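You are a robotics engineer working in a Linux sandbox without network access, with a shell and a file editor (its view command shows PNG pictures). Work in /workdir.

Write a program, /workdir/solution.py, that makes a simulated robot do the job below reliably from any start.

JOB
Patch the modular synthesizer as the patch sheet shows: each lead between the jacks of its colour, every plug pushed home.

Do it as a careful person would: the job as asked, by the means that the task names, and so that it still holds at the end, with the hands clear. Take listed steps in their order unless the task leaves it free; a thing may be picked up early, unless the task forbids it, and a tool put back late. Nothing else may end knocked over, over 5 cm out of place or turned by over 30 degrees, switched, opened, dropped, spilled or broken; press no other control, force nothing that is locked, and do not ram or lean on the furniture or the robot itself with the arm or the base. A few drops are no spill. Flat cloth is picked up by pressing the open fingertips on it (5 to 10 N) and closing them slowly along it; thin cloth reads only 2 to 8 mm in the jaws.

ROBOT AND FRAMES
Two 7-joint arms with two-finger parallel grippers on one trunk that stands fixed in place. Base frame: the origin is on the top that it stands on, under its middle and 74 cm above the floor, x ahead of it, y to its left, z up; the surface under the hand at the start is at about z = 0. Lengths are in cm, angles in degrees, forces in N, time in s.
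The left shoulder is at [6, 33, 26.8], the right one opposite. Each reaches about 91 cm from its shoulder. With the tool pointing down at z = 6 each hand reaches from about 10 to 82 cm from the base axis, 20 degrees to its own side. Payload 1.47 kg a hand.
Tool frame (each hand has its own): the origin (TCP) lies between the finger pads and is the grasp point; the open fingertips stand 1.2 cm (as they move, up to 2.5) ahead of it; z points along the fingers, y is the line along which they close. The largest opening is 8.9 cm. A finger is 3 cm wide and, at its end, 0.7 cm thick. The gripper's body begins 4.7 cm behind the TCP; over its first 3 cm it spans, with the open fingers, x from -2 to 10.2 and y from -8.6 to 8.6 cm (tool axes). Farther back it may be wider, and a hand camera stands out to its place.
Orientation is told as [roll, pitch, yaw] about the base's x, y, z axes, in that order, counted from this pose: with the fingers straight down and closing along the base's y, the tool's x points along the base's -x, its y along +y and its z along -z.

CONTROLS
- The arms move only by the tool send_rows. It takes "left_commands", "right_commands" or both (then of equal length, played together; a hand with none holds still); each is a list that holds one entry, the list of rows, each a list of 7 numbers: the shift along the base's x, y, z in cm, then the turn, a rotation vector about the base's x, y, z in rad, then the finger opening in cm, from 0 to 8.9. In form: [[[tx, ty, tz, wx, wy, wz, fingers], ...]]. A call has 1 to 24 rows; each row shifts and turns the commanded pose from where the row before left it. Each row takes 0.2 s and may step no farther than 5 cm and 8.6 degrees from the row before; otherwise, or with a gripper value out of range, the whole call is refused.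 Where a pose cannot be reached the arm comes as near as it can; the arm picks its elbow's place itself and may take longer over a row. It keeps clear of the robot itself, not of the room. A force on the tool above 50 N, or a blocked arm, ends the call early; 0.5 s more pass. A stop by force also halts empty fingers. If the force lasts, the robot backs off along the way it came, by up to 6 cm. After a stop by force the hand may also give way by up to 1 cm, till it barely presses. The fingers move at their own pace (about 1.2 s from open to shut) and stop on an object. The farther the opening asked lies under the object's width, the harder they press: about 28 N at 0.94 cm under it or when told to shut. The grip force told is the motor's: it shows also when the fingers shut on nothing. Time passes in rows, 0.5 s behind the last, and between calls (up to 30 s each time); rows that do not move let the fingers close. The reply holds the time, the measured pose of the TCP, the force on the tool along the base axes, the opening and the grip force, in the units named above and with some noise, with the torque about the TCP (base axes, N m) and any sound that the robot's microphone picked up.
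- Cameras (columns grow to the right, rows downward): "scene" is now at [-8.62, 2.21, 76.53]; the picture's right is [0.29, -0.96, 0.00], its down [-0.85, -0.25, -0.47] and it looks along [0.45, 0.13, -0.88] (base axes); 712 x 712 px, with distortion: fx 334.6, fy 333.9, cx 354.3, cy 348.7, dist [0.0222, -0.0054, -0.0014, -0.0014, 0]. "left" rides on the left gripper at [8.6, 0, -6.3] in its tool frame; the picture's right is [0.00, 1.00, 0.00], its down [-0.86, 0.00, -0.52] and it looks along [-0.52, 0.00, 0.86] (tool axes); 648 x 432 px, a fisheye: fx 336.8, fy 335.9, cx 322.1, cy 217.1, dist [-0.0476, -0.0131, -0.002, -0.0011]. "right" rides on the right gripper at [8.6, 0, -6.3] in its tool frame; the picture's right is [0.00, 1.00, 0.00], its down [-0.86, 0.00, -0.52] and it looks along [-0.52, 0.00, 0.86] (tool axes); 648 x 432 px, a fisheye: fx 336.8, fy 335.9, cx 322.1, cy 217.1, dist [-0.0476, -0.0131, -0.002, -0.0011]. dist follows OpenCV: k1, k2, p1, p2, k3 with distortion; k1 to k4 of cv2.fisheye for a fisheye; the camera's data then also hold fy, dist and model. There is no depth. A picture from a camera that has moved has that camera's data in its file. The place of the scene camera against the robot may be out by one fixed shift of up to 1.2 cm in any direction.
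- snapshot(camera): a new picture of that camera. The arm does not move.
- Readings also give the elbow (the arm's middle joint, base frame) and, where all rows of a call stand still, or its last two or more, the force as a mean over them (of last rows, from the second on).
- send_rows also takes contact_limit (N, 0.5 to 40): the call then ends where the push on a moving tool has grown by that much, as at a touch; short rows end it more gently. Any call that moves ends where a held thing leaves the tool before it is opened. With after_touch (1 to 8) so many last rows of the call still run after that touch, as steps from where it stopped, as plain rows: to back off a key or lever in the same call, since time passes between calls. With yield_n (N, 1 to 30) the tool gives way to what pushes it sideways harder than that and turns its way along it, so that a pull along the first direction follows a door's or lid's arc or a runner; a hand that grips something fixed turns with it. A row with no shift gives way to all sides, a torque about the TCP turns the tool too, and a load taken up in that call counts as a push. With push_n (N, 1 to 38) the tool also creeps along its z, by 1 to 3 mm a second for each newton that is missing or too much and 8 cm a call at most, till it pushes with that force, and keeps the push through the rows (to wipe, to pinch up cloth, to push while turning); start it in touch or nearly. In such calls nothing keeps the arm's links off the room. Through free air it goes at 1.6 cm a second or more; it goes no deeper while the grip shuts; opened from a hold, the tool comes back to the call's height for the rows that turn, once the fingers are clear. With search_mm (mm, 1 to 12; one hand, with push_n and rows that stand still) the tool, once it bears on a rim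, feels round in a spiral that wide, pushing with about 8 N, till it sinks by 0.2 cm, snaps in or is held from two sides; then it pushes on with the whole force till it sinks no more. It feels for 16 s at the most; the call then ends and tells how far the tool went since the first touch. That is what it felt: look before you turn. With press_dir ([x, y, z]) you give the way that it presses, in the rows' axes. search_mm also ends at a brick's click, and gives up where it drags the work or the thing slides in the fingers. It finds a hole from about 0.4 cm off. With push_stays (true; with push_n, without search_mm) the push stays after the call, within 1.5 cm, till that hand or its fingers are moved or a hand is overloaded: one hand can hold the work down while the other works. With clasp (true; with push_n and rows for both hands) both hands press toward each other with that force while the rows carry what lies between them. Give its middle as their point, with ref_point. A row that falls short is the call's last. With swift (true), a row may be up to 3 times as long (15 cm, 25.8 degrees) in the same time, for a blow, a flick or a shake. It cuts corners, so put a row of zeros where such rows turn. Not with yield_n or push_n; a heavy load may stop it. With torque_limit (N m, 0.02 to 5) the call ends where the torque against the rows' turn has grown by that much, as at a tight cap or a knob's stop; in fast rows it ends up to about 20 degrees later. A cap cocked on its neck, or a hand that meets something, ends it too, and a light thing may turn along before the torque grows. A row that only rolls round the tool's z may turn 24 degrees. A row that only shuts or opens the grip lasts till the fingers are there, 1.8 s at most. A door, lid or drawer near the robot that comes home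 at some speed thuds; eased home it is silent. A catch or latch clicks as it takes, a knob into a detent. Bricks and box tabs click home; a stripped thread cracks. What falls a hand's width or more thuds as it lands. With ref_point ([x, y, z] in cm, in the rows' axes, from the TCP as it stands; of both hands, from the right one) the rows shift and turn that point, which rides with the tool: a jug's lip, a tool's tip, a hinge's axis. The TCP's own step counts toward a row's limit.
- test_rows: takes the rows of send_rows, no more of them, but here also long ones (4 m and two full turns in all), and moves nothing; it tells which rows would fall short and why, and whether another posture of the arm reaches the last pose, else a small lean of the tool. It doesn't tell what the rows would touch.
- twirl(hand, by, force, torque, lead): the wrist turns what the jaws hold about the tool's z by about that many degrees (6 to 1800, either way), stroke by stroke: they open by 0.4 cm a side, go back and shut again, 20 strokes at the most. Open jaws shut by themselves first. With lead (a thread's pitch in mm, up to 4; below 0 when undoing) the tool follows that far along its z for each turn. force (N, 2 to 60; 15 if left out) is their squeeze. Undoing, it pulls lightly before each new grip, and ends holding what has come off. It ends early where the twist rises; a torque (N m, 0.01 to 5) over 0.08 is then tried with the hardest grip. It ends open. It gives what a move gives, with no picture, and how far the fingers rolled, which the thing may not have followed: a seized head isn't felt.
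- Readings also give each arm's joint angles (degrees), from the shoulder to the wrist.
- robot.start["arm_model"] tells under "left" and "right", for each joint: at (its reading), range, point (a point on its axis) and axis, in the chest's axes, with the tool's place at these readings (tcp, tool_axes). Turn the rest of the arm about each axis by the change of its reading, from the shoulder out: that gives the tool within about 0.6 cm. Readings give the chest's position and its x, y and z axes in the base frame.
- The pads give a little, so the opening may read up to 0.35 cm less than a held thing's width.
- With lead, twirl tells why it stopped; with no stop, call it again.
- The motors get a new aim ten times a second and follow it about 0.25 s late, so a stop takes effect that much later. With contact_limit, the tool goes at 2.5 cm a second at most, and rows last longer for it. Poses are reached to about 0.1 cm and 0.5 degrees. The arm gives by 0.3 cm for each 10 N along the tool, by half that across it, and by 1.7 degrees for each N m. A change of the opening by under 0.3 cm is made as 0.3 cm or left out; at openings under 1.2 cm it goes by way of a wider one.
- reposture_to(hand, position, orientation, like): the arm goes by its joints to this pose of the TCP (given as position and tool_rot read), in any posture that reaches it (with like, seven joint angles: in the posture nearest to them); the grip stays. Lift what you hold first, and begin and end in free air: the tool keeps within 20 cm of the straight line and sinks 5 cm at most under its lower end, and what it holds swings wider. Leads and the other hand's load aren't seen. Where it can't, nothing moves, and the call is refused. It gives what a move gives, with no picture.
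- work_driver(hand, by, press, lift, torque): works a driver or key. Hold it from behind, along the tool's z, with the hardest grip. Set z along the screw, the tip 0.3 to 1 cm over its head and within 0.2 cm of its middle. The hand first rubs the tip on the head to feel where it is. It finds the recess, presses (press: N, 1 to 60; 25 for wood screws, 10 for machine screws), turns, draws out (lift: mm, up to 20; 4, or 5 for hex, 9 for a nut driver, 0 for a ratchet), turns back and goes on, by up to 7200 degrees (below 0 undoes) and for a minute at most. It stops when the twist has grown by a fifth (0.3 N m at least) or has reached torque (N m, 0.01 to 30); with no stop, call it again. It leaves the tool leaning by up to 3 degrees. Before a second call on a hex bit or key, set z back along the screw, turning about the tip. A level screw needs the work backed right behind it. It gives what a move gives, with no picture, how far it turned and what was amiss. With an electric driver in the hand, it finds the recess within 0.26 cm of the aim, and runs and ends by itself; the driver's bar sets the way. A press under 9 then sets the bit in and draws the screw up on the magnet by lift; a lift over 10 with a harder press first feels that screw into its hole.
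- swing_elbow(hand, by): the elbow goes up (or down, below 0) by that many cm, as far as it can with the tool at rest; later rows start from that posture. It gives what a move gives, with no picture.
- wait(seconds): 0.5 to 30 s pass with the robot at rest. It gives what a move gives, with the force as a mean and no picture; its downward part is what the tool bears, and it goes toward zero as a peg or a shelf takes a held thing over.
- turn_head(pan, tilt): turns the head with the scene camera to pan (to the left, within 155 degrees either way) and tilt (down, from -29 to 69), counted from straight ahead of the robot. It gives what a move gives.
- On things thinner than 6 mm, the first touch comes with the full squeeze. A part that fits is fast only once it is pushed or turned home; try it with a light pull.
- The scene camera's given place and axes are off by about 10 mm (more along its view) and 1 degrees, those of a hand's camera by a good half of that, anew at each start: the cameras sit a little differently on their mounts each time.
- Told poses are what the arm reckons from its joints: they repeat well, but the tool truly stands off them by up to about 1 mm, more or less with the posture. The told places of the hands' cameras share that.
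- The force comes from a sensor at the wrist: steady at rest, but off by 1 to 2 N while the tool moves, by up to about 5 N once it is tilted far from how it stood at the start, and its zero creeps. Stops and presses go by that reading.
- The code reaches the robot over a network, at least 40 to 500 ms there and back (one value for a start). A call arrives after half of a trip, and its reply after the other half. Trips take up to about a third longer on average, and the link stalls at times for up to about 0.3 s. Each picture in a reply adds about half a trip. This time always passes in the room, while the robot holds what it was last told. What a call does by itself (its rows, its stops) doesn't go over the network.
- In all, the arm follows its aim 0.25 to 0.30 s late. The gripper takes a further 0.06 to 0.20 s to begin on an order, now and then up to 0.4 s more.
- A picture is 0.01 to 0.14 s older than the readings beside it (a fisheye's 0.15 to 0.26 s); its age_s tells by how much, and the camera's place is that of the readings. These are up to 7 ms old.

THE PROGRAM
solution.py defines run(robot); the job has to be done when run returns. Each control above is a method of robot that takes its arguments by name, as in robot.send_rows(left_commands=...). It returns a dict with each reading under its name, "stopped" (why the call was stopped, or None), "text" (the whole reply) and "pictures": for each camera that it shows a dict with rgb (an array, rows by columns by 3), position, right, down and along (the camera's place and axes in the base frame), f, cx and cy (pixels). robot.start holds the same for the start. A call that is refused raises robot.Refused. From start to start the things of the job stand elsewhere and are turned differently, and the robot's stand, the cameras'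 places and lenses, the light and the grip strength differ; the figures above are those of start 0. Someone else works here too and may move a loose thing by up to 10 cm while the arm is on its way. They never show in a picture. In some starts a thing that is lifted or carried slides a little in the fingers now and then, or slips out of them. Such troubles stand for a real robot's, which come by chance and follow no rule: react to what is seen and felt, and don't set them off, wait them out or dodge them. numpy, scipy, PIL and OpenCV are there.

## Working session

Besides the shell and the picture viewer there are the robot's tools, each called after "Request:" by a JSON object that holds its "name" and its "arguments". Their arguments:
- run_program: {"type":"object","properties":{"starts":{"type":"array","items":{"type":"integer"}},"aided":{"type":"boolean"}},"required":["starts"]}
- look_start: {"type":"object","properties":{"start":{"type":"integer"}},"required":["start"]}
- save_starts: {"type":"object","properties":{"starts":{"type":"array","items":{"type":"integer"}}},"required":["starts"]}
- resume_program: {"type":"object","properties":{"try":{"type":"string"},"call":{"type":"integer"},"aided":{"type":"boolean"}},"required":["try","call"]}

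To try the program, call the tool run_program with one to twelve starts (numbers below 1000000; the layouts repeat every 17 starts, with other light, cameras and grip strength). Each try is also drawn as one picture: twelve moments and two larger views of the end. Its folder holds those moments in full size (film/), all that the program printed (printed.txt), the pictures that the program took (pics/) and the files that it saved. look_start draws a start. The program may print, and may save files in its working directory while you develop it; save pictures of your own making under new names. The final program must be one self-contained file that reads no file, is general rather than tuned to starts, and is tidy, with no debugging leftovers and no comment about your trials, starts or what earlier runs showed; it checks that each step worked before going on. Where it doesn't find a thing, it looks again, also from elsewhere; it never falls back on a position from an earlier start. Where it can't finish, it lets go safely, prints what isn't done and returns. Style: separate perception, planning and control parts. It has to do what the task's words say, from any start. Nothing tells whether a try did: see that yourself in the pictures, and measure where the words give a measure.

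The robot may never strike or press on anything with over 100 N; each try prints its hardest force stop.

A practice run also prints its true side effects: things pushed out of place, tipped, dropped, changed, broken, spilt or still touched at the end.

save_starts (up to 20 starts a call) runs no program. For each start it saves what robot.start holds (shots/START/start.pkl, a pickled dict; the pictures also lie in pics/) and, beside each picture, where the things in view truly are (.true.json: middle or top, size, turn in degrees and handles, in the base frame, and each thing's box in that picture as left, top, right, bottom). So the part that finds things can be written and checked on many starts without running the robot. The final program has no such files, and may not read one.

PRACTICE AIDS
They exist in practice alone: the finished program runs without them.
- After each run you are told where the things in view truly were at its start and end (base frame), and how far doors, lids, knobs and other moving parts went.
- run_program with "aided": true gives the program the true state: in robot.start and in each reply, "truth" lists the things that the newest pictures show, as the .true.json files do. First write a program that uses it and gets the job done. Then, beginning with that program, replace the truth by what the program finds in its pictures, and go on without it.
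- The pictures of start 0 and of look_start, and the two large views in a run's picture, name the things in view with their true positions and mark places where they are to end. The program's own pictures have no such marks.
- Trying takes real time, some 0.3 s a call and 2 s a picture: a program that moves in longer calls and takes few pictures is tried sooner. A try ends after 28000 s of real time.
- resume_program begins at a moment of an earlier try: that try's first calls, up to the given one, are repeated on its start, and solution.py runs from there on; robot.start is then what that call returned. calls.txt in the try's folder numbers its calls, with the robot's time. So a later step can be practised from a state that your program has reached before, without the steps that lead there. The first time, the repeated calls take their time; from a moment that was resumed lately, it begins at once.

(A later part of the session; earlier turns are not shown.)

```bash
cd /workdir; sed -n 175,232p src/e_job.py; cat src/d_ctrl.py; cat dev/hook.py
```

```text
        """Corrects the grip by how the plug shows between the fingers; tells if it shows."""
        grip = self.arms.held[hand]
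        ends = barrel_ends(view, colour, grip.in_base(*view.tool_frame))
        if ends is not None:
            self.arms.held[hand] = Plug(grip.behind(ends[0]), grip.way)
        return ends is not None

    def close_on(self, hand, colour, plug):
        width = self.arms.fingers(hand, 0.0)
        if not 0.25 < width < 1.6:
            self.arms.fingers(hand, TAKE_OPENING)
            raise Mishap(f"the {hand} hand missed the {colour} plug")
        self.arms.held[hand] = plug.in_tool(*self.arms.frame(hand)) if width > 0.9 else lying_grip(90.0)
        self.tries[hand] = 0

    # ---- Picking a lead up

    def pick(self, colour, failures):
        arms, panel = self.arms, self.scout.panel
        plugs = self.scout.find_lead(colour)
        plan = chosen(pick_plans(self.planner, arms.state(), plugs, panel), failures // 2)
        if plan is None:
            raise Mishap(f"the {colour} lead lies out of reach")
        hand, aimed, grip, approach = plan
        arms.approach(hand, PICK_OPENING, approach)
        seen = find_lying(arms.look(hand), colour, aimed.front, 6.0, panel)
        plug = min(seen, key=lambda other: np.linalg.norm(other.front - aimed.front), default=None)
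        if plug is None or np.linalg.norm(plug.front - aimed.front) > 1.8 or plug.way @ aimed.way < 0.96:
            raise Mishap(f"the {colour} plug is not where it was")
        arms.lead(hand, [shifted(pick_pose(plug, grip), 1.0 * UP)], 1.5, 0)
        if not arms.touch(hand, -2.2 * UP, 0.2, 3.0):
            raise Mishap(f"nothing was felt under the {colour} plug")
        place, axes = arms.frame(hand)
        ground = min((place + axes @ corner)[2] for corner in (HEEL, TOE))
        arms.nudge(hand, 0.12 * UP)
        self.close_on(hand, colour, Plug(np.r_[plug.front[:2], min(ground + BARREL_R, plug.front[2] + 0.1)], plug.way))
        if not self.check_grip(hand, colour, arms.look(hand)):
            arms.fingers(hand, PICK_OPENING)
            raise Mishap(f"the {colour} plug does not show between the fingers")
        arms.lead(hand, [shifted(arms.pose(hand), 6.0 * UP)], 2.0, 0)

    def unplug(self, hand, colour, jack):
        arms, scout = self.arms, self.scout
        plan = unplug_plan(self.planner, arms.state(), hand, jack, scout.panel.jack(jack))
        if plan is None:
            raise Mishap(f"the {hand} hand cannot get at the {colour} plug")
        arms.approach(hand, RELEASE_OPENING, plan[1])
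        if not scout.confirm_panel(arms.look(hand)):
            raise Mishap("the jacks do not show where they were")
        plug = Plug(scout.panel.jack(jack), -UP)
        arms.lead(hand, [grasp_pose(plug, upright_grip(), plan[0][3])], 1.5)
        del scout.seated[jack]
        scout.place_synth(scout.panel)
        self.close_on(hand, colour, plug)
        arms.lead(hand, [shifted(arms.pose(hand), 6.0 * UP)], 0.6)

    # ---- Taking its other end

# =============================================================================
# Control
# =============================================================================

class Arms:
    """Moves the two arms, keeps their readings and takes pictures."""

    def __init__(self, robot, planner):
        self.robot, self.planner = robot, planner
        self.readings = robot.start
        self.opening = {hand: min(8.9, robot.start[hand + "_gripper_width"]) for hand in HANDS}
        self.held = {hand: None for hand in HANDS}
        self.yaw = {hand: 0.0 for hand in HANDS}
        self.mounts = {hand: Mount.told(robot.start["pictures"][hand], *self.frame(hand)) for hand in HANDS}
        self.gains = {camera: np.ones(3) for camera in (*HANDS, "scene")}
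        self.sounds = []

    def reading(self, hand, name):
        return np.array(self.readings[f"{hand}_{name}"], float)

    def frame(self, hand):
        angles = Rotation.from_euler("xyz", self.reading(hand, "tool_rot"), degrees=True)
        return self.reading(hand, "position"), angles.as_matrix() * [-1.0, 1.0, -1.0]

    def pose(self, hand):
        _, pitch, yaw = self.reading(hand, "tool_rot")
        return np.r_[self.reading(hand, "position"), self.yaw[hand] + wrapped(yaw - self.yaw[hand]), pitch]

    def state(self):
        return {hand: HandState(self.pose(hand), self.reading(hand, "joint angles"), self.opening[hand], self.held[hand])
                for hand in HANDS}

    def plug(self, hand):
        """The held plug in the base frame."""
        return self.held[hand].in_base(*self.frame(hand))

    def heard(self, sound, since):
        return any(sound in line for line in self.sounds[since:])

    def note(self, reply):
        """Keeps a call's readings and tells why it was stopped, if it was."""
        self.readings = reply
        self.sounds += [line for line in reply["text"].splitlines() if line.startswith("heard")]
        for hand in HANDS:
            if self.held[hand] and self.reading(hand, "gripper_width") < 0.2:
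                self.held[hand] = None
                raise Mishap(f"the plug slipped out of the {hand} hand")
        return reply["stopped"]

    def wait(self, seconds):
        self.note(self.robot.wait(seconds=seconds))

    def row(self, hand, shift=(0.0, 0.0, 0.0), spin=(0.0, 0.0, 0.0)):
        return [*shift, *spin, self.opening[hand]]

    def send(self, rows, **options):
        commands = {hand + "_commands": [np.asarray(some, float).tolist()] for hand, some in rows.items()}
        try:
            return self.note(self.robot.send_rows(**commands, **options))
        except self.robot.Refused as refusal:
            raise Mishap(f"a move was refused: {refusal}") from None

    def nudge(self, hand, shift):
        rows = int(np.linalg.norm(shift) / 1.5) + 1
        stopped = self.send({hand: [self.row(hand, shift / rows)] * rows + [self.row(hand)]})
        if stopped:
            raise Mishap(stopped)

    def touch(self, hand, shift, step, force):
        """Moves slowly till the hand meets something; tells if it did."""
        rows = int(np.ceil(np.linalg.norm(shift) / step))
        return self.send({hand: [self.row(hand, shift / rows)] * rows}, contact_limit=force) is not None

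    def rock(self, hand, pivot):
        """Pitches the hand to and fro about a point."""
        step = np.radians(ROCK / 2) * self.frame(hand)[1][:, 1]
        rows = [self.row(hand, spin=share * step) for share in (1, 1, -1, -1, -1, -1, 1, 1, 0)]
        stopped = self.send({hand: rows}, ref_point=(pivot - self.reading(hand, "position")).tolist())
        if stopped:
            raise Mishap(stopped)

    def fingers(self, hand, opening):
        self.opening[hand], self.held[hand] = opening, None
        self.send({hand: [self.row(hand)]})
        return self.reading(hand, "gripper_width")

    def follow(self, ways, speed=4.0, still=1, calm=False, **options):
        """Leads the hands through waypoints and lets them come to rest."""
        starts = {hand: self.pose(hand) for hand in ways}
        poses = {hand: calmed(some) if calm else some for hand, some in sampled(starts, ways, speed).items()}
        rows = {}
        for hand, some in poses.items():
            axes = [self.frame(hand)[1]] + [tool_axes(pose) for pose in some[1:]]
            spins = [spin_between(a, b) for a, b in zip(axes, axes[1:])]
            spins[0] *= min(1.0, 0.149 / (np.linalg.norm(spins[0]) + 1e-9))
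            rows[hand] = [self.row(hand, (b - a)[:3], spin) for a, b, spin in zip(some, some[1:], spins)]
            rows[hand] += [self.row(hand)] * still
        for first in range(0, len(next(iter(rows.values()))), 24):
            stopped = self.send({hand: some[first:first + 24] for hand, some in rows.items()}, **options)
            self.yaw.update({hand: some[:first + 25][-1][3] for hand, some in poses.items()})
            if stopped:
                raise Mishap(stopped)
        for hand, some in poses.items():
            off = self.pose(hand) - some[-1]
            if np.linalg.norm(off[:3]) > 1.5 or np.abs(off[3:]).max() > 5.0:
                raise Mishap(f"the {hand} hand did not get where it should")

    def in_reach(self, hand, poses):
        """Whether the robot itself tells that a hand can go through the poses."""
        poses = [self.pose(hand), *poses]
        halves = [(a, (a + b) / 2, b) for a, b in zip(poses, poses[1:])]
        rows = [self.row(hand, (b - a)[:3], spin_between(tool_axes(a), tool_axes(b)))
                for leg in halves for a, b in zip(leg, leg[1:])]
        try:
            return "short" not in self.robot.test_rows(**{hand + "_commands": [np.array(rows).tolist()]})["text"]
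        except self.robot.Refused:
            return False

    def lead(self, hand, poses, speed=4.0, still=1, **options):
        """Leads one hand through poses that are known to be free and near in yaw."""
        yaw = self.pose(hand)[3]
        poses = [np.r_[pose[:3], yaw + wrapped(pose[3] - yaw), pose[4]] for pose in poses]
        self.follow({hand: poses}, speed, still, **options)

    def go(self, **goals):
        """Takes the hands to poses by a free way; tells if there was one."""
        found = self.planner.route(self.state(), goals)
        if found:
            self.follow(found[0])
        return found is not None

    def swing(self, hand, pose):
        """Takes an empty hand to a pose by its joints, so that the arm ends upright; tells if it could."""
        after = self.planner.swing(self.state(), hand, pose)
        if after is None:
            return False
        try:
            stopped = self.note(self.robot.reposture_to(
                hand=hand, position=pose[:3].tolist(), orientation=[0.0, float(pose[4]), float(wrapped(pose[3]))],
                like=after[hand].joints.tolist()))
        except self.robot.Refused:
            return False
        self.yaw[hand] = pose[3]
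        if stopped:
            raise Mishap(stopped)
        return True

    def raise_elbows(self, hands):
        for hand in hands:
            rise = self.planner.elbow_rise(self.state(), hand)
            if rise > 2.0:
                try:
                    self.note(self.robot.swing_elbow(hand=hand, by=float(rise)))
                except self.robot.Refused:
                    pass

    def bring(self, hand, pose):
        """Takes an empty hand to a pose in free air, upright if it can; tells if it got there."""
        return self.swing(hand, pose) or self.go(**{hand: pose})

    def approach(self, hand, opening, plan):
        high, ways = plan
        if high is not None and not self.swing(hand, high):
            raise Mishap(f"the {hand} arm could not change its posture")
        self.opening[hand] = opening
        self.follow(ways)

    def look(self, camera):
        picture = self.robot.snapshot(camera=camera)["pictures"][camera]
        if camera == "scene":
            return View(picture, self.gains[camera])
        return View(picture, self.gains[camera], self.mounts[camera], self.frame(camera))




# ---- development only: log every call and the program's own estimates
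import pickle as _pk, time as _tm, traceback as _tb, functools as _ft
np.set_printoptions(precision=2, suppress=True, linewidth=200)
class _Logged:
    def __init__(s, robot):
        s._r = robot; s.Refused = robot.Refused; s.start = robot.start; s.log = []; s.truth = robot.start.get('truth')
        s._add('start', {}, robot.start); s.t = robot.start.get('t', 0); s.n = 0; s.notes = []
    def _add(s, name, kw, rep):
        d = dict(rep)
        if 'pictures' in d: d['pictures'] = {c: {k: v for k, v in p.items() if k != 'rgb'} for c, p in d['pictures'].items()}
        s.log.append((name, kw, d))
    def __getattr__(s, name):
        f = getattr(s._r, name)
        def call(**kw):
            s.n += 1
            try: rep = f(**kw)
            except s.Refused as e:
                s.log.append((name, kw, {'refused': str(e)})); raise
            s._add(name, kw, rep); s.t = rep.get('t', s.t)
            if rep.get('truth') is not None: s.truth = rep['truth']
            return rep
        return call
def _plain(x):
    if isinstance(x, Plug): return ('Plug', x.front, x.way)
    if isinstance(x, Panel): return ('Panel', x.middle, x.yaw)
    if isinstance(x, Sheet): return ('Sheet', x.foot, x.yaw)
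    if isinstance(x, Mount): return ('Mount', x.place, x.axes)
    if isinstance(x, (list, tuple)): return type(x)(_plain(y) for y in x)
    if isinstance(x, dict): return {k: _plain(v) for k, v in x.items()}
    if x is None or isinstance(x, (str, int, float, np.ndarray, np.generic)): return x
    return type(x).__name__
_A = []
def _traced(name, f):
    @_ft.wraps(f)
    def g(*a, **k):
        if a and isinstance(a[0], (Scout, Skills)) and not _A: _A.append(a[0].arms)
        note = dict(name=name, args=_plain(a), n0=_R.n, t0=_R.t); _R.notes.append(note)
        try: out = f(*a, **k); note['out'] = _plain(out); return out
        except Exception as e: note['error'] = repr(e); raise
        finally:
            note.update(n1=_R.n, t1=_R.t)
            if _A: note.update(held=_plain(_A[0].held), mounts=_plain(_A[0].mounts), gains=dict(_A[0].gains))
    return g
for _c in (Scout, Skills):
    for _n, _f in list(vars(_c).items()):
        if callable(_f) and not _n.startswith('_') and not isinstance(_f, staticmethod): setattr(_c, _n, _traced(_n, _f))
for _n in ('find_lying', 'find_hanging', 'triangulate', 'barrel_ends', 'modules_agree', 'stands_in', 'fit_panel', 'find_sheet', 'find_panel'):
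    if _n in globals(): globals()[_n] = _traced(_n, globals()[_n])
_run = run
def run(robot):
    global _R
    _R = _Logged(robot)
    try: _run(_R)
    finally:
        _pk.dump(_R.log, open('log.pkl', 'wb')); _pk.dump(_R.notes, open('notes.pkl', 'wb')); print('cpu', round(_tm.process_time(), 1), 't', _R.t)
```

```bash
cd /workdir; cat src/b_see.py
```

```text
# =============================================================================
# Perception
# =============================================================================

class Mount:
    """Where a hand camera sits in the tool frame; the rows of axes are right, down and along."""

    def __init__(self, place, axes):
        self.place, self.axes = place, axes

    @staticmethod
    def told(picture, tool_place, tool):
        place, axes = told_pose(picture)
        return Mount((place - tool_place) @ tool, axes @ tool)

    def moved(self, change):
        return Mount(self.place + change[:3], Rotation.from_rotvec(change[3:]).as_matrix() @ self.axes)


def told_pose(picture):
    axes = np.array([picture["right"], picture["down"], picture["along"]], float)
    return np.array(picture["position"], float), Rotation.from_matrix(axes).as_matrix()


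class View:
    """A picture with its camera's pose and lens."""

    def __init__(self, picture, gain, mount=None, tool_frame=None):
        self.rgb = np.asarray(picture["rgb"], np.float32) * np.float32(gain)
        self.focal = np.array([picture["f"], picture.get("fy", picture["f"])])
        self.centre = np.array([picture["cx"], picture["cy"]])
        self.dist = np.r_[picture.get("dist", []), np.zeros(5)][:5]
        self.fisheye = picture.get("model") == "fisheye"
        self.tool_frame = tool_frame
        self.place, self.axes = told_pose(picture)
        if mount is not None:
            self.remount(mount)

    def remount(self, mount):
        tool_place, tool = self.tool_frame
        self.place, self.axes = tool_place + tool @ mount.place, mount.axes @ tool.T

    def project(self, points):
        local = (np.asarray(points, float) - self.place) @ self.axes.T
        k = self.dist
        radius = np.hypot(local[..., :1], local[..., 1:2]) + 1e-9
        angle = np.arctan2(radius, local[..., 2:])
        if self.fisheye:
            a2 = angle ** 2
            flat = local[..., :2] / radius * angle * (1 + a2 * (k[0] + a2 * (k[1] + a2 * (k[2] + a2 * k[3]))))
        else:
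            flat = local[..., :2] / np.maximum(local[..., 2:], 1e-6)
            r2 = (flat ** 2).sum(axis=-1, keepdims=True)
            skew = np.array([k[3], k[2]])
            flat = flat * (1 + r2 * (k[0] + r2 * (k[1] + r2 * k[4])) + 2 * (flat @ skew)[..., None]) + r2 * skew
        return np.where(angle < 1.0, flat * self.focal + self.centre, -1e3)

    def shows(self, points, border=2.0):
        pixels = self.project(points)
        return np.all((pixels > border) & (pixels < np.array(self.rgb.shape[1::-1]) - 1 - border), axis=-1)

    def sample(self, image, points):
        return read_pixels(image, self.project(points))


def read_pixels(image, pixels):
    pixels = np.float32(pixels)
    return cv2.remap(image, pixels[..., 0], pixels[..., 1], cv2.INTER_LINEAR)


def grid(first, second, cell):
    """Two coordinate planes over the spans (from, to), in steps of cell."""
    return np.meshgrid(*(np.linspace(a, b, round(abs(b - a) / cell) + 1) for a, b in (first, second)), indexing="ij")


def blurred(image, sigma):
    return cv2.GaussianBlur(np.float32(image), (0, 0), sigma)


def disc(diameter):
    size = 2 * int(diameter / 2) + 1
    return cv2.getStructuringElement(cv2.MORPH_ELLIPSE, (size, size))


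def likeness(rgb, colour):
    """How much each pixel has of a lead's colour: about 1 on the lead, 0 on grey and other hues."""
    hue, strength = COLOURS[colour]
    red, green, blue = np.moveaxis(rgb, -1, 0)
    a, b = red - (green + blue) / 2, (green - blue) * 0.866
    cos, sin, _ = heading(hue)
    along, across = a * cos + b * sin, np.abs(b * cos - a * sin)
    return np.float32(np.clip((along - 1.2 * across) / (rgb.max(axis=-1) + 8.0) / strength, 0.0, 1.3))


def best_match(image, pattern):
    scores = cv2.matchTemplate(np.float32(image), np.float32(pattern), cv2.TM_CCOEFF_NORMED)
    _, score, _, (column, row) = cv2.minMaxLoc(np.nan_to_num(scores, posinf=0.0))
    return score, row, column


# ---- The synthesizer --------------------------------------------------------

def panel_pattern(cell):
    """How light the panel is, with its row of light and dark modules: (back, left, lightness)."""
    back, left = grid((9.2, -3.6), (16.4, -16.4), cell)
    column, aside = np.divmod(left + 3 * COLUMN_PITCH, COLUMN_PITCH)
    aside -= COLUMN_PITCH / 2
    label = (np.abs(back - 5.05) < 0.6) & (np.abs(aside) < 2.4)
    knob = np.hypot(back - ROW_PITCH / 2 - KNOB_BEHIND, aside) < 1.0
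    return back, left, blurred(np.where(label, 0.8 - 0.6 * (column % 2), column % 2) * ~knob, 0.25 / cell)


def lightness(view):
    return blurred(np.log(view.rgb.mean(axis=2) + 15.0), 1.0)


def find_panel(view, around=(30.0, 23.0), reach=(25.0, 37.0), least=0.65):
    """The panel's rough pose near a place, or None if its pattern matches less well than `least`."""
    cell = 0.4
    back, left, pattern = panel_pattern(cell)
    grey, found = lightness(view), []
    backs, lefts = grid(*((part.max() + far, part.min() - far) for part, far in zip((back, left), reach)), cell)
    for yaw in np.arange(-30.0, 31.0, 2.0):
        points = Panel([*around, PANEL_HEIGHT], yaw).point(backs, lefts)
        score, row, column = best_match(np.where(view.shows(points), view.sample(grey, points), grey.mean()), pattern)
        found.append((score, yaw, points[row + round(back[0, 0] / cell), column + round(left[0, 0] / cell)]))
    score, yaw, middle = max(found, key=lambda match: match[0])
    return Panel(middle, yaw) if score > least else None


def pattern_match(views):
    """A measure of how well the views show the panel's pattern at a pose."""
    (back, left, pattern), greys = panel_pattern(0.2), [lightness(view) for view in views]

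    def match(panel):
        points = panel.point(back, left)
        shown = [view.shows(points) for view in views]
        return np.mean([np.corrcoef(view.sample(grey, points)[part], pattern[part])[0, 1] * np.sqrt(part.mean())
                        if part.mean() > 0.1 else 0.0 for view, grey, part in zip(views, greys, shown)])

    return match


def modules_agree(view, panel):
    """Whether the modules show as this pose tells, rather than a row or a column of jacks off."""
    match = pattern_match([view])
    scores = [match(Panel(panel.point(rows * ROW_PITCH, columns * COLUMN_PITCH), panel.yaw))
              for rows, columns in itertools.product((0, -1, 1), repeat=2)]
    return scores[0] > max(0.3, *scores[1:])


def refind_panel(views, panel):
    """The panel's pose by its pattern, wherever it has gone since it stood as given; or None."""
    match = pattern_match(views)
    found = filter(None, (find_panel(view, panel.middle[:2], (12.0, 12.0), 0.3) for view in views))
    rough = max([panel] + [Panel(each.point(0.0, columns * COLUMN_PITCH), each.yaw)
                           for each in found for columns in (0, -2, 2)], key=match)

    def posed(values):
        return Panel(np.r_[rough.middle[:2] + values[:2], PANEL_HEIGHT], rough.yaw + 4.0 * values[2])

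    best = minimize(lambda values: -match(posed(values)), np.zeros(3), method="Nelder-Mead",
                    options={"initial_simplex": 0.4 * np.eye(4, 3), "xatol": 0.01, "fatol": 0.001})
    return posed(best.x) if -best.fun > 0.38 else None


def find_jacks(view, panel, reach, jacks=JACKS):
    """The pixels of those jacks that show as a dark hole in a light ring near their places."""
    cell, half = 1 / 30, 14
    ring_y, ring_x = grid((-half, half), (-half, half), 1)
    radius, angle = np.hypot(ring_x, ring_y) * cell, np.arctan2(ring_y, ring_x)
    hole, kernels = radius < 0.14, []
    for sector in np.arange(8) * np.pi / 4:
        arc = (np.cos(angle - sector) > 0.8) & (radius > 0.3) & (radius < 0.45)
        kernels.append(np.float32(arc / arc.sum() - hole / hole.sum()))
    span = (round(reach / cell) + half) * cell
    back, left = grid((span, -span), (span, -span), cell)
    grey, found = np.log(view.rgb.mean(axis=2) + 10.0), {}
    for jack in jacks:
        points = Panel(panel.jack(jack), panel.yaw).point(back, left)
        if not view.shows(points).all():
            continue
        image = view.sample(grey, points)
        scores = np.min([cv2.filter2D(image, -1, kernel) for kernel in kernels], axis=0)[half:-half, half:-half]
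        _, score, _, (column, row) = cv2.minMaxLoc(scores)
        if score > 0.4:
            window = np.s_[row:row + 2 * half + 1, column:column + 2 * half + 1]
            near = image[window]
            level = (near[hole].mean() + np.median(near[(radius > 0.3) & (radius < 0.45)])) / 2
            weight = np.maximum(level - near, 0.0) * (radius < 0.27)
            found[jack] = view.project(np.tensordot(weight, points[window], 2) / weight.sum())
    return found


def fit_panel(views, panel, mount, jacks, least):
    """Fits the panel's pose to the jacks in the views, and with it the camera's mount if one is given.

    Gives (panel, mount), or None if fewer than `least` jacks a view agree. Few jacks are only sought nearby."""
    def posed(values):
        moved = mount.moved(values[4:]) if mount else None
        for view in views if mount else ():
            view.remount(moved)
        return Panel(panel.middle + values[:3], panel.yaw + values[3]), moved

    def misses(values):
        fitted = posed(values)[0]
        return np.array([view.project(fitted.jack(jack)) - pixel for view, jack, pixel in seen])

    doubt = np.array([3.0, 3.0, 0.5, 5.0] + [1.0] * 3 + [0.02] * 3 if mount else [3.0, 3.0, 0.5, 5.0])
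    values = np.zeros(len(doubt))
    for reach in (1.7, 0.7, 0.3) if least >= 3 else (0.5, 0.3):
        fitted = posed(values)[0]
        seen = [(view, *item) for view in views for item in find_jacks(view, fitted, reach, jacks).items()]
        if len(seen) < least:
            return None
        values = least_squares(lambda v: np.r_[misses(v).ravel(), 0.3 * v / doubt], values, x_scale=doubt,
                               loss="soft_l1" if reach > 1.0 else "cauchy", f_scale=0.5).x
    agreeing = np.sum(np.linalg.norm(misses(values), axis=1) < 1.2)
    return posed(values) if agreeing >= max(least * len(views), 0.7 * len(seen)) else None


def neutral_gain(views, panel):
    """The gains of red, green and blue that make the panel's light grey modules grey."""
    back, aside = grid((2.5, -3.0), (-2.2, 2.2), 0.5)
    points = np.concatenate([panel.point(back, (2.5 - column) * COLUMN_PITCH + aside) for column in (0, 4)])
    rgb = np.concatenate([view.sample(view.rgb, points)[view.shows(points)] for view in views]) + 1.0
    return 1.0 / np.median(rgb / rgb.mean(axis=1, keepdims=True), axis=0)


# ---- The patch sheet --------------------------------------------------------

def find_sheet(view, panel):
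    """The pose of the sheet behind the panel by its diagram of the modules, or None."""
    cell = 0.25

    def marks(image):
        return blurred(image, 0.45 / cell) - blurred(image, 1.5 / cell)

    v, u = grid((SHEET_FRAME[1] + 0.5, SHEET_FRAME[0] - 0.5), (-20.5, 20.5), cell)
    aside = u % SHEET_PITCH - SHEET_PITCH / 2
    drawn = np.any([np.hypot(aside, v - row) < 0.85 for row in (*SHEET_ROWS, SHEET_KNOBS)], axis=0)
    lines = (np.abs(aside) > SHEET_PITCH / 2 - cell) | np.any([np.abs(v - edge) < cell for edge in SHEET_FRAME], axis=0)
    pattern = marks(-np.maximum(drawn * (np.abs(u) < 3 * SHEET_PITCH), 0.3 * lines))
    dark = np.log(view.rgb.min(axis=2) + 25.0)

    def matched(sheet, sideways, upward):
        vs, us = grid((v[0, 0] + upward, v[-1, 0] - upward), (u[0, 0] - sideways, u[0, -1] + sideways), cell)
        points = sheet.point(us, vs)
        image = np.where(view.shows(points), view.sample(dark, points), np.median(dark))
        score, row, column = best_match(np.clip(marks(image), -0.3, 0.3), pattern)
        return score, Sheet(sheet.point(column * cell - sideways, upward - row * cell), sheet.yaw)

    foot = panel.middle * [1.0, 1.0, 0.0]
    found = [matched(Sheet(foot + [behind, 0.0, 0.0], yaw), 25.0, 2.0)
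             for behind in np.arange(12.0, 44.0, 2.0) for yaw in np.arange(-18.0, 19.0, 6.0)]
    score, sheet = max(found, key=lambda match: match[0])
    for step in (1.0, 0.5, 0.25):
        found = [matched(Sheet(sheet.foot + back * step * unit(sheet.point(0.0, 19.0) - view.place),
                               sheet.yaw + 2.5 * step * yaw), 1.0, 1.0) for back in (-1, 0, 1) for yaw in (-1, 0, 1)]
        score, sheet = max(found, key=lambda match: match[0])
    return sheet if score > 0.55 else None


def read_patch(view, sheet):
    """The two jacks of each colour on the sheet, or None unless all twelve can be read."""
    cell = 0.1
    v, u = grid((1.4, -1.4), (-1.4, 1.4), cell)
    vs, us = grid((SHEET_FRAME[1], SHEET_FRAME[0]), (-19.0, 19.0), 0.5)
    rgb = view.sample(view.rgb, sheet.point(us, vs)).reshape(-1, 3)
    paper = np.median(rgb[rgb.sum(axis=1) >= np.median(rgb.sum(axis=1))], axis=0) + 1.0
    patch = {}
    for jack in JACKS:
        points = sheet.point(u + sheet.disc(jack)[0], v + sheet.disc(jack)[1])
        if not view.shows(points).all():
            return None
        rgb = view.sample(view.rgb, points) * (200.0 / paper)
        scores = {colour: cv2.erode(likeness(blurred(rgb, 1.5), colour), disc(0.9 / cell), borderValue=0).max()
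                  for colour in COLOURS}
        colour = max(scores, key=scores.get)
        if scores[colour] > 0.45:
            patch.setdefault(colour, []).append(jack)
        elif np.median(rgb.min(axis=2)[np.hypot(u, v) < 0.6]) < 100.0:
            return None
    return patch if patch and all(len(jacks) == 2 for jacks in patch.values()) else None


# ---- The leads --------------------------------------------------------------

def colour_map(view, colour, points, cell):
    """The likeness over a plane of points, less what broad things behind the lead have of it."""
    image = blurred(view.sample(likeness(blurred(view.rgb, 0.7), colour), points), 0.08 / cell)
    broad = np.minimum(cv2.morphologyEx(image, cv2.MORPH_OPEN, disc(2.6 / cell)), 0.7)
    return (image - broad) / (1.0 - broad)


def spot_plugs(view, colour, middle, first, second, half):
    """Plugs of a colour that lie in a square of the plane through middle, the clearest first."""
    cell = 0.1
    a, b = grid((-half, half), (-half, half), cell)
    points = middle + a[..., None] * first + b[..., None] * second
    image = colour_map(view, colour, points, cell)
    thick = cv2.morphologyEx(image, cv2.MORPH_OPEN, disc(0.9 / cell))
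    level = np.clip(0.6 * cv2.dilate(thick, np.ones((41, 41))), 0.18, 0.42)
    count, labels = cv2.connectedComponents(np.uint8(thick > level))
    found = []
    for label in range(1, count):
        cells = np.argwhere(labels == label)
        if not 1.2 < len(cells) * cell ** 2 < 7.5:
            continue
        centre = cells.mean(axis=0)
        spread, axes = np.linalg.eigh(np.cov(cells.T))
        width, length = np.sqrt(12.0 * spread) * cell
        if not (width < 1.9 and 1.9 < length < 5.0 and length > 1.6 * width):
            continue
        beyond = length / 2 + np.array([0.5, 0.8, 1.1, 1.4])
        fan = np.multiply.outer(np.linspace(-0.35, 0.35, 7), axes[:, 0])
        ends = [np.mean(read_pixels(image, (centre + (beyond[:, None, None] * sign * axes[:, 1] + fan) / cell)
                                    [..., ::-1]).max(axis=1)) for sign in (1.0, -1.0)]
        if max(ends) < 0.25 or max(ends) - min(ends) < 0.15:
            continue
        way = axes[:, 1] * (1.0 if ends[0] < ends[1] else -1.0)
        front = centre * cell - half + way * length / 2
        score = thick[labels == label].mean() + abs(ends[0] - ends[1])
        found.append((score, Plug(middle + front @ [first, second], way @ [first, second])))
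    return [plug for _, plug in sorted(found, key=lambda item: -item[0])]


def spot_lying(view, colour, middle, half):
    return spot_plugs(view, colour, middle, heading(0.0), heading(90.0), half)


def spot_upright(view, colour, middle, half):
    plugs = spot_plugs(view, colour, middle, unit(np.cross(UP, middle - view.place)), UP, half)
    return [plug for plug in plugs if plug.way[2] < -0.55]


def outline(view, plug):
    """Points on the outline of a plug's barrel, and for each the way out of it."""
    side = unit(np.cross(plug.way, view.place - plug.behind(BARREL / 2)))
    near = np.cross(side, plug.way)
    stations = plug.behind(np.linspace(0.4, BARREL - 0.3, 8))
    front_rim = near * np.tanh(8.0 * unit(plug.front - view.place) @ plug.way)
    rim = [plug.front + (BARREL_R - 0.05) * (np.sin(a) * side + np.cos(a) * front_rim) for a in (-0.7, -0.5, 0.5, 0.7)]
    return (np.r_[stations + BARREL_R * side, stations - BARREL_R * side, rim],
            np.array([side] * 8 + [-side] * 8 + [plug.way] * 4))


def edges_near(image, pixels, normals, reach):
    """How far along each normal the likeness falls off most steeply; NaN where it does not."""
    steps = np.arange(-reach - 1.0, reach + 1.01, 0.25)
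    along = normals[:, ::-1] * [1.0, -1.0]
    profile = np.mean([read_pixels(image, (pixels + k * along)[:, None] + steps[:, None] * normals[:, None])
                       for k in (-1.0, 0.0, 1.0)], axis=0)
    fall, steps = profile[:, :-8] - profile[:, 8:], steps[4:-4]
    best = (fall * np.exp(-0.3 * (steps / reach) ** 2)).argmax(axis=1)
    peak = fall[np.arange(len(fall)), best]
    weight = np.maximum(fall - 0.6 * peak[:, None], 0.0) * (np.abs(steps - steps[best, None]) < 2.5) + 1e-9
    return np.where(peak > 0.1, weight @ steps / weight.sum(axis=1), np.nan)


def fit_plug(views, colour, plug, doubt):
    """Fits a plug to its barrel's outline in the views, or gives None if that does not show.

    doubt: how far its place (three values) and its way (three values) may be from the given ones."""
    doubt = np.r_[doubt, 0.5]
    images = [likeness(blurred(view.rgb, 0.7), colour) for view in views]

    def posed(values):
        return Plug(plug.front + values[:3], plug.way + values[3:6])

    def misses(values):
        return np.concatenate([((view.project(outline(view, posed(values))[0]) - pixels) * normals).sum(axis=1)
                               + values[6] - edges for view, (pixels, normals, edges) in zip(views, seen)])

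    values = np.zeros(7)
    for reach in (0.45, 0.3, 0.15):
        seen = []
        for view, image in zip(views, images):
            points, outward = outline(view, posed(values))
            pixels = view.project(points)
            normals = view.project(points + 0.01 * outward) - pixels
            normals /= np.linalg.norm(normals, axis=1, keepdims=True) + 1e-9
            scale = view.focal[0] / np.linalg.norm(plug.front - view.place)
            seen.append((pixels, normals, edges_near(image, pixels, normals, max(2.0, round(reach * scale)))))
        values = least_squares(lambda v: np.r_[np.nan_to_num(misses(v)), 0.4 * v / doubt], values,
                               x_scale=doubt, loss="soft_l1", f_scale=0.6).x
    good = (np.abs(np.nan_to_num(misses(values), nan=9.0)) < 1.5).reshape(len(views), -1)
    sides_show = np.all(good[:, :8].sum(axis=1) >= 4) and np.all(good[:, 8:16].sum(axis=1) >= 4)
    return posed(values) if sides_show and good[:, 16:].sum() >= 2 else None


def find_lying(view, colour, middle, half, panel):
    """The plugs of a colour that lie near a place, on the table, in a tray or on the panel."""
    found = []
    for on_panel, height in ((False, LYING_HEIGHT), (True, panel.middle[2] + BARREL_R)):
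        for rough in spot_lying(view, colour, np.r_[middle[:2], height], half):
            plug = fit_plug([view], colour, rough, [1.0, 1.0, 0.01, 0.2, 0.2, 0.001])
            if plug and panel.carries(plug.behind(BARREL / 2)) == on_panel:
                found.append(plug)
    return found


def find_hanging(view, colour, middle, half):
    for rough in spot_upright(view, colour, middle, half):
        plug = fit_plug([view], colour, rough, [2.0, 2.0, 2.0, 0.15, 0.15, 0.15])
        if plug:
            return plug
    return None


def triangulate(sightings, colour):
    """A hanging plug from how it shows in two views: where the sight lines cross, then fitted to both."""
    views, plugs = zip(*sightings)
    sights = [unit(plug.front - view.place) for view, plug in sightings]
    across = [np.eye(3) - np.outer(sight, sight) for sight in sights]
    front = np.linalg.lstsq(sum(across), sum(a @ view.place for a, view in zip(across, views)), rcond=None)[0]
    way = np.cross(*(np.cross(sight, plug.way) for sight, plug in zip(sights, plugs)))
    return fit_plug(views, colour, Plug(front, -way * np.sign(way[2])), [1.0, 1.0, 1.0, 0.1, 0.1, 0.1])


def barrel_ends(view, colour, plug):
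    """How far behind their places on the plug's axis the front and the rear of its barrel show, or None."""
    side = unit(np.cross(plug.way, view.place - plug.front))
    near = np.cross(side, plug.way)
    image, cell = likeness(blurred(view.rgb, 0.7), colour), 0.02
    slides = np.arange(-2.2, 2.21, cell)

    def rise(station, asides, facing):
        points = [plug.behind(station + slides) + aside * side + facing * np.sqrt(BARREL_R ** 2 - aside ** 2) * near
                  for aside in asides]
        profile = np.minimum(view.sample(image, np.array(points)), 0.6).mean(axis=0)
        return np.correlate(np.pad(profile, (15, 14), "edge"), np.repeat([-1.0, 1.0], 15) / 15)

    front, rear = rise(0.0, (-0.08, 0.0, 0.08), 1.0), -rise(BARREL, (-0.42, 0.42), -1.0)
    spread = round(0.5 / cell)
    best = np.argmax(front + 0.5 * cv2.dilate(np.float32(rear), np.ones((2 * spread + 1, 1))).ravel())
    if front[best] < 0.25:
        return None
    return slides[best], slides[np.argmax(rear - (np.abs(np.arange(len(rear)) - best) > spread))]


def stands_in(view, colour, place):
    """How much of a barrel of this colour shows upright over a jack, from 0 to 1."""
    plug = Plug(place, -UP)
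    side = unit(np.cross(UP, view.place - place))
    points = np.array([plug.behind(np.linspace(0.3, BARREL, 12)) + aside * side for aside in (-0.3, 0.0, 0.3)])
    return np.mean(view.sample(likeness(blurred(view.rgb, 0.7), colour), points) > 0.4)


def is_empty(views, panel, jack, colour):
    """Whether a jack's hole shows and its plug does not."""
    return (all(stands_in(view, colour, panel.jack(jack)) < 0.5 for view in views)
            and any(find_jacks(view, panel, 0.5, [jack]) for view in views))


def trace_cable(views, colour, tails):
    """Points 1 cm apart on the cable from one tail to the other, and whether enough of it shows to be sure of them.

    Many curves are grown step by step, and those that keep best to its colour in all views are kept."""
    images = [np.minimum(likeness(blurred(view.rgb, 0.7), colour) / 0.8, 1.0) for view in views]
    misses = [1.0 - (blurred(image, 1.0) + blurred(cv2.dilate(image, np.ones((3, 3))), 1.5)) / 2 for image in images]
    bends = np.unique(np.multiply.outer((0.3, 0.6), list(itertools.product((-1, 0, 1), repeat=3))).reshape(-1, 3), axis=0)
    curves, costs = np.array([[tails[0] - UP, tails[0]]]), np.zeros((1, 1))
    for remaining in range(CABLE - 1, -1, -1):
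        last = curves[:, -1:] - curves[:, -2:-1]
        steps = (last + bends) / np.linalg.norm(last + bends, axis=2, keepdims=True)
        ends = curves[:, -1:] + steps
        too_far = np.maximum(np.linalg.norm(ends - tails[1], axis=2) - remaining, 0.0)
        costs = costs + ((steps - last) ** 2).sum(axis=2) + 5.0 * too_far
        costs += sum(np.where(view.shows(ends), view.sample(miss, ends), 0.7) for view, miss in zip(views, misses))
        best, ends = np.argsort(costs.ravel())[:6000], ends.reshape(-1, 3)
        distinct = np.unique(np.round(ends[best] / 0.35) @ [1.0, 1e3, 1e6], return_index=True)[1]
        best = best[np.sort(distinct)[:600]]
        curves = np.concatenate([curves[best // len(bends)], ends[best, None]], axis=1)
        costs = costs.ravel()[best, None]
    return curves[0, 1:], costs[0, 0] < 0.5 * CABLE * len(views)
```

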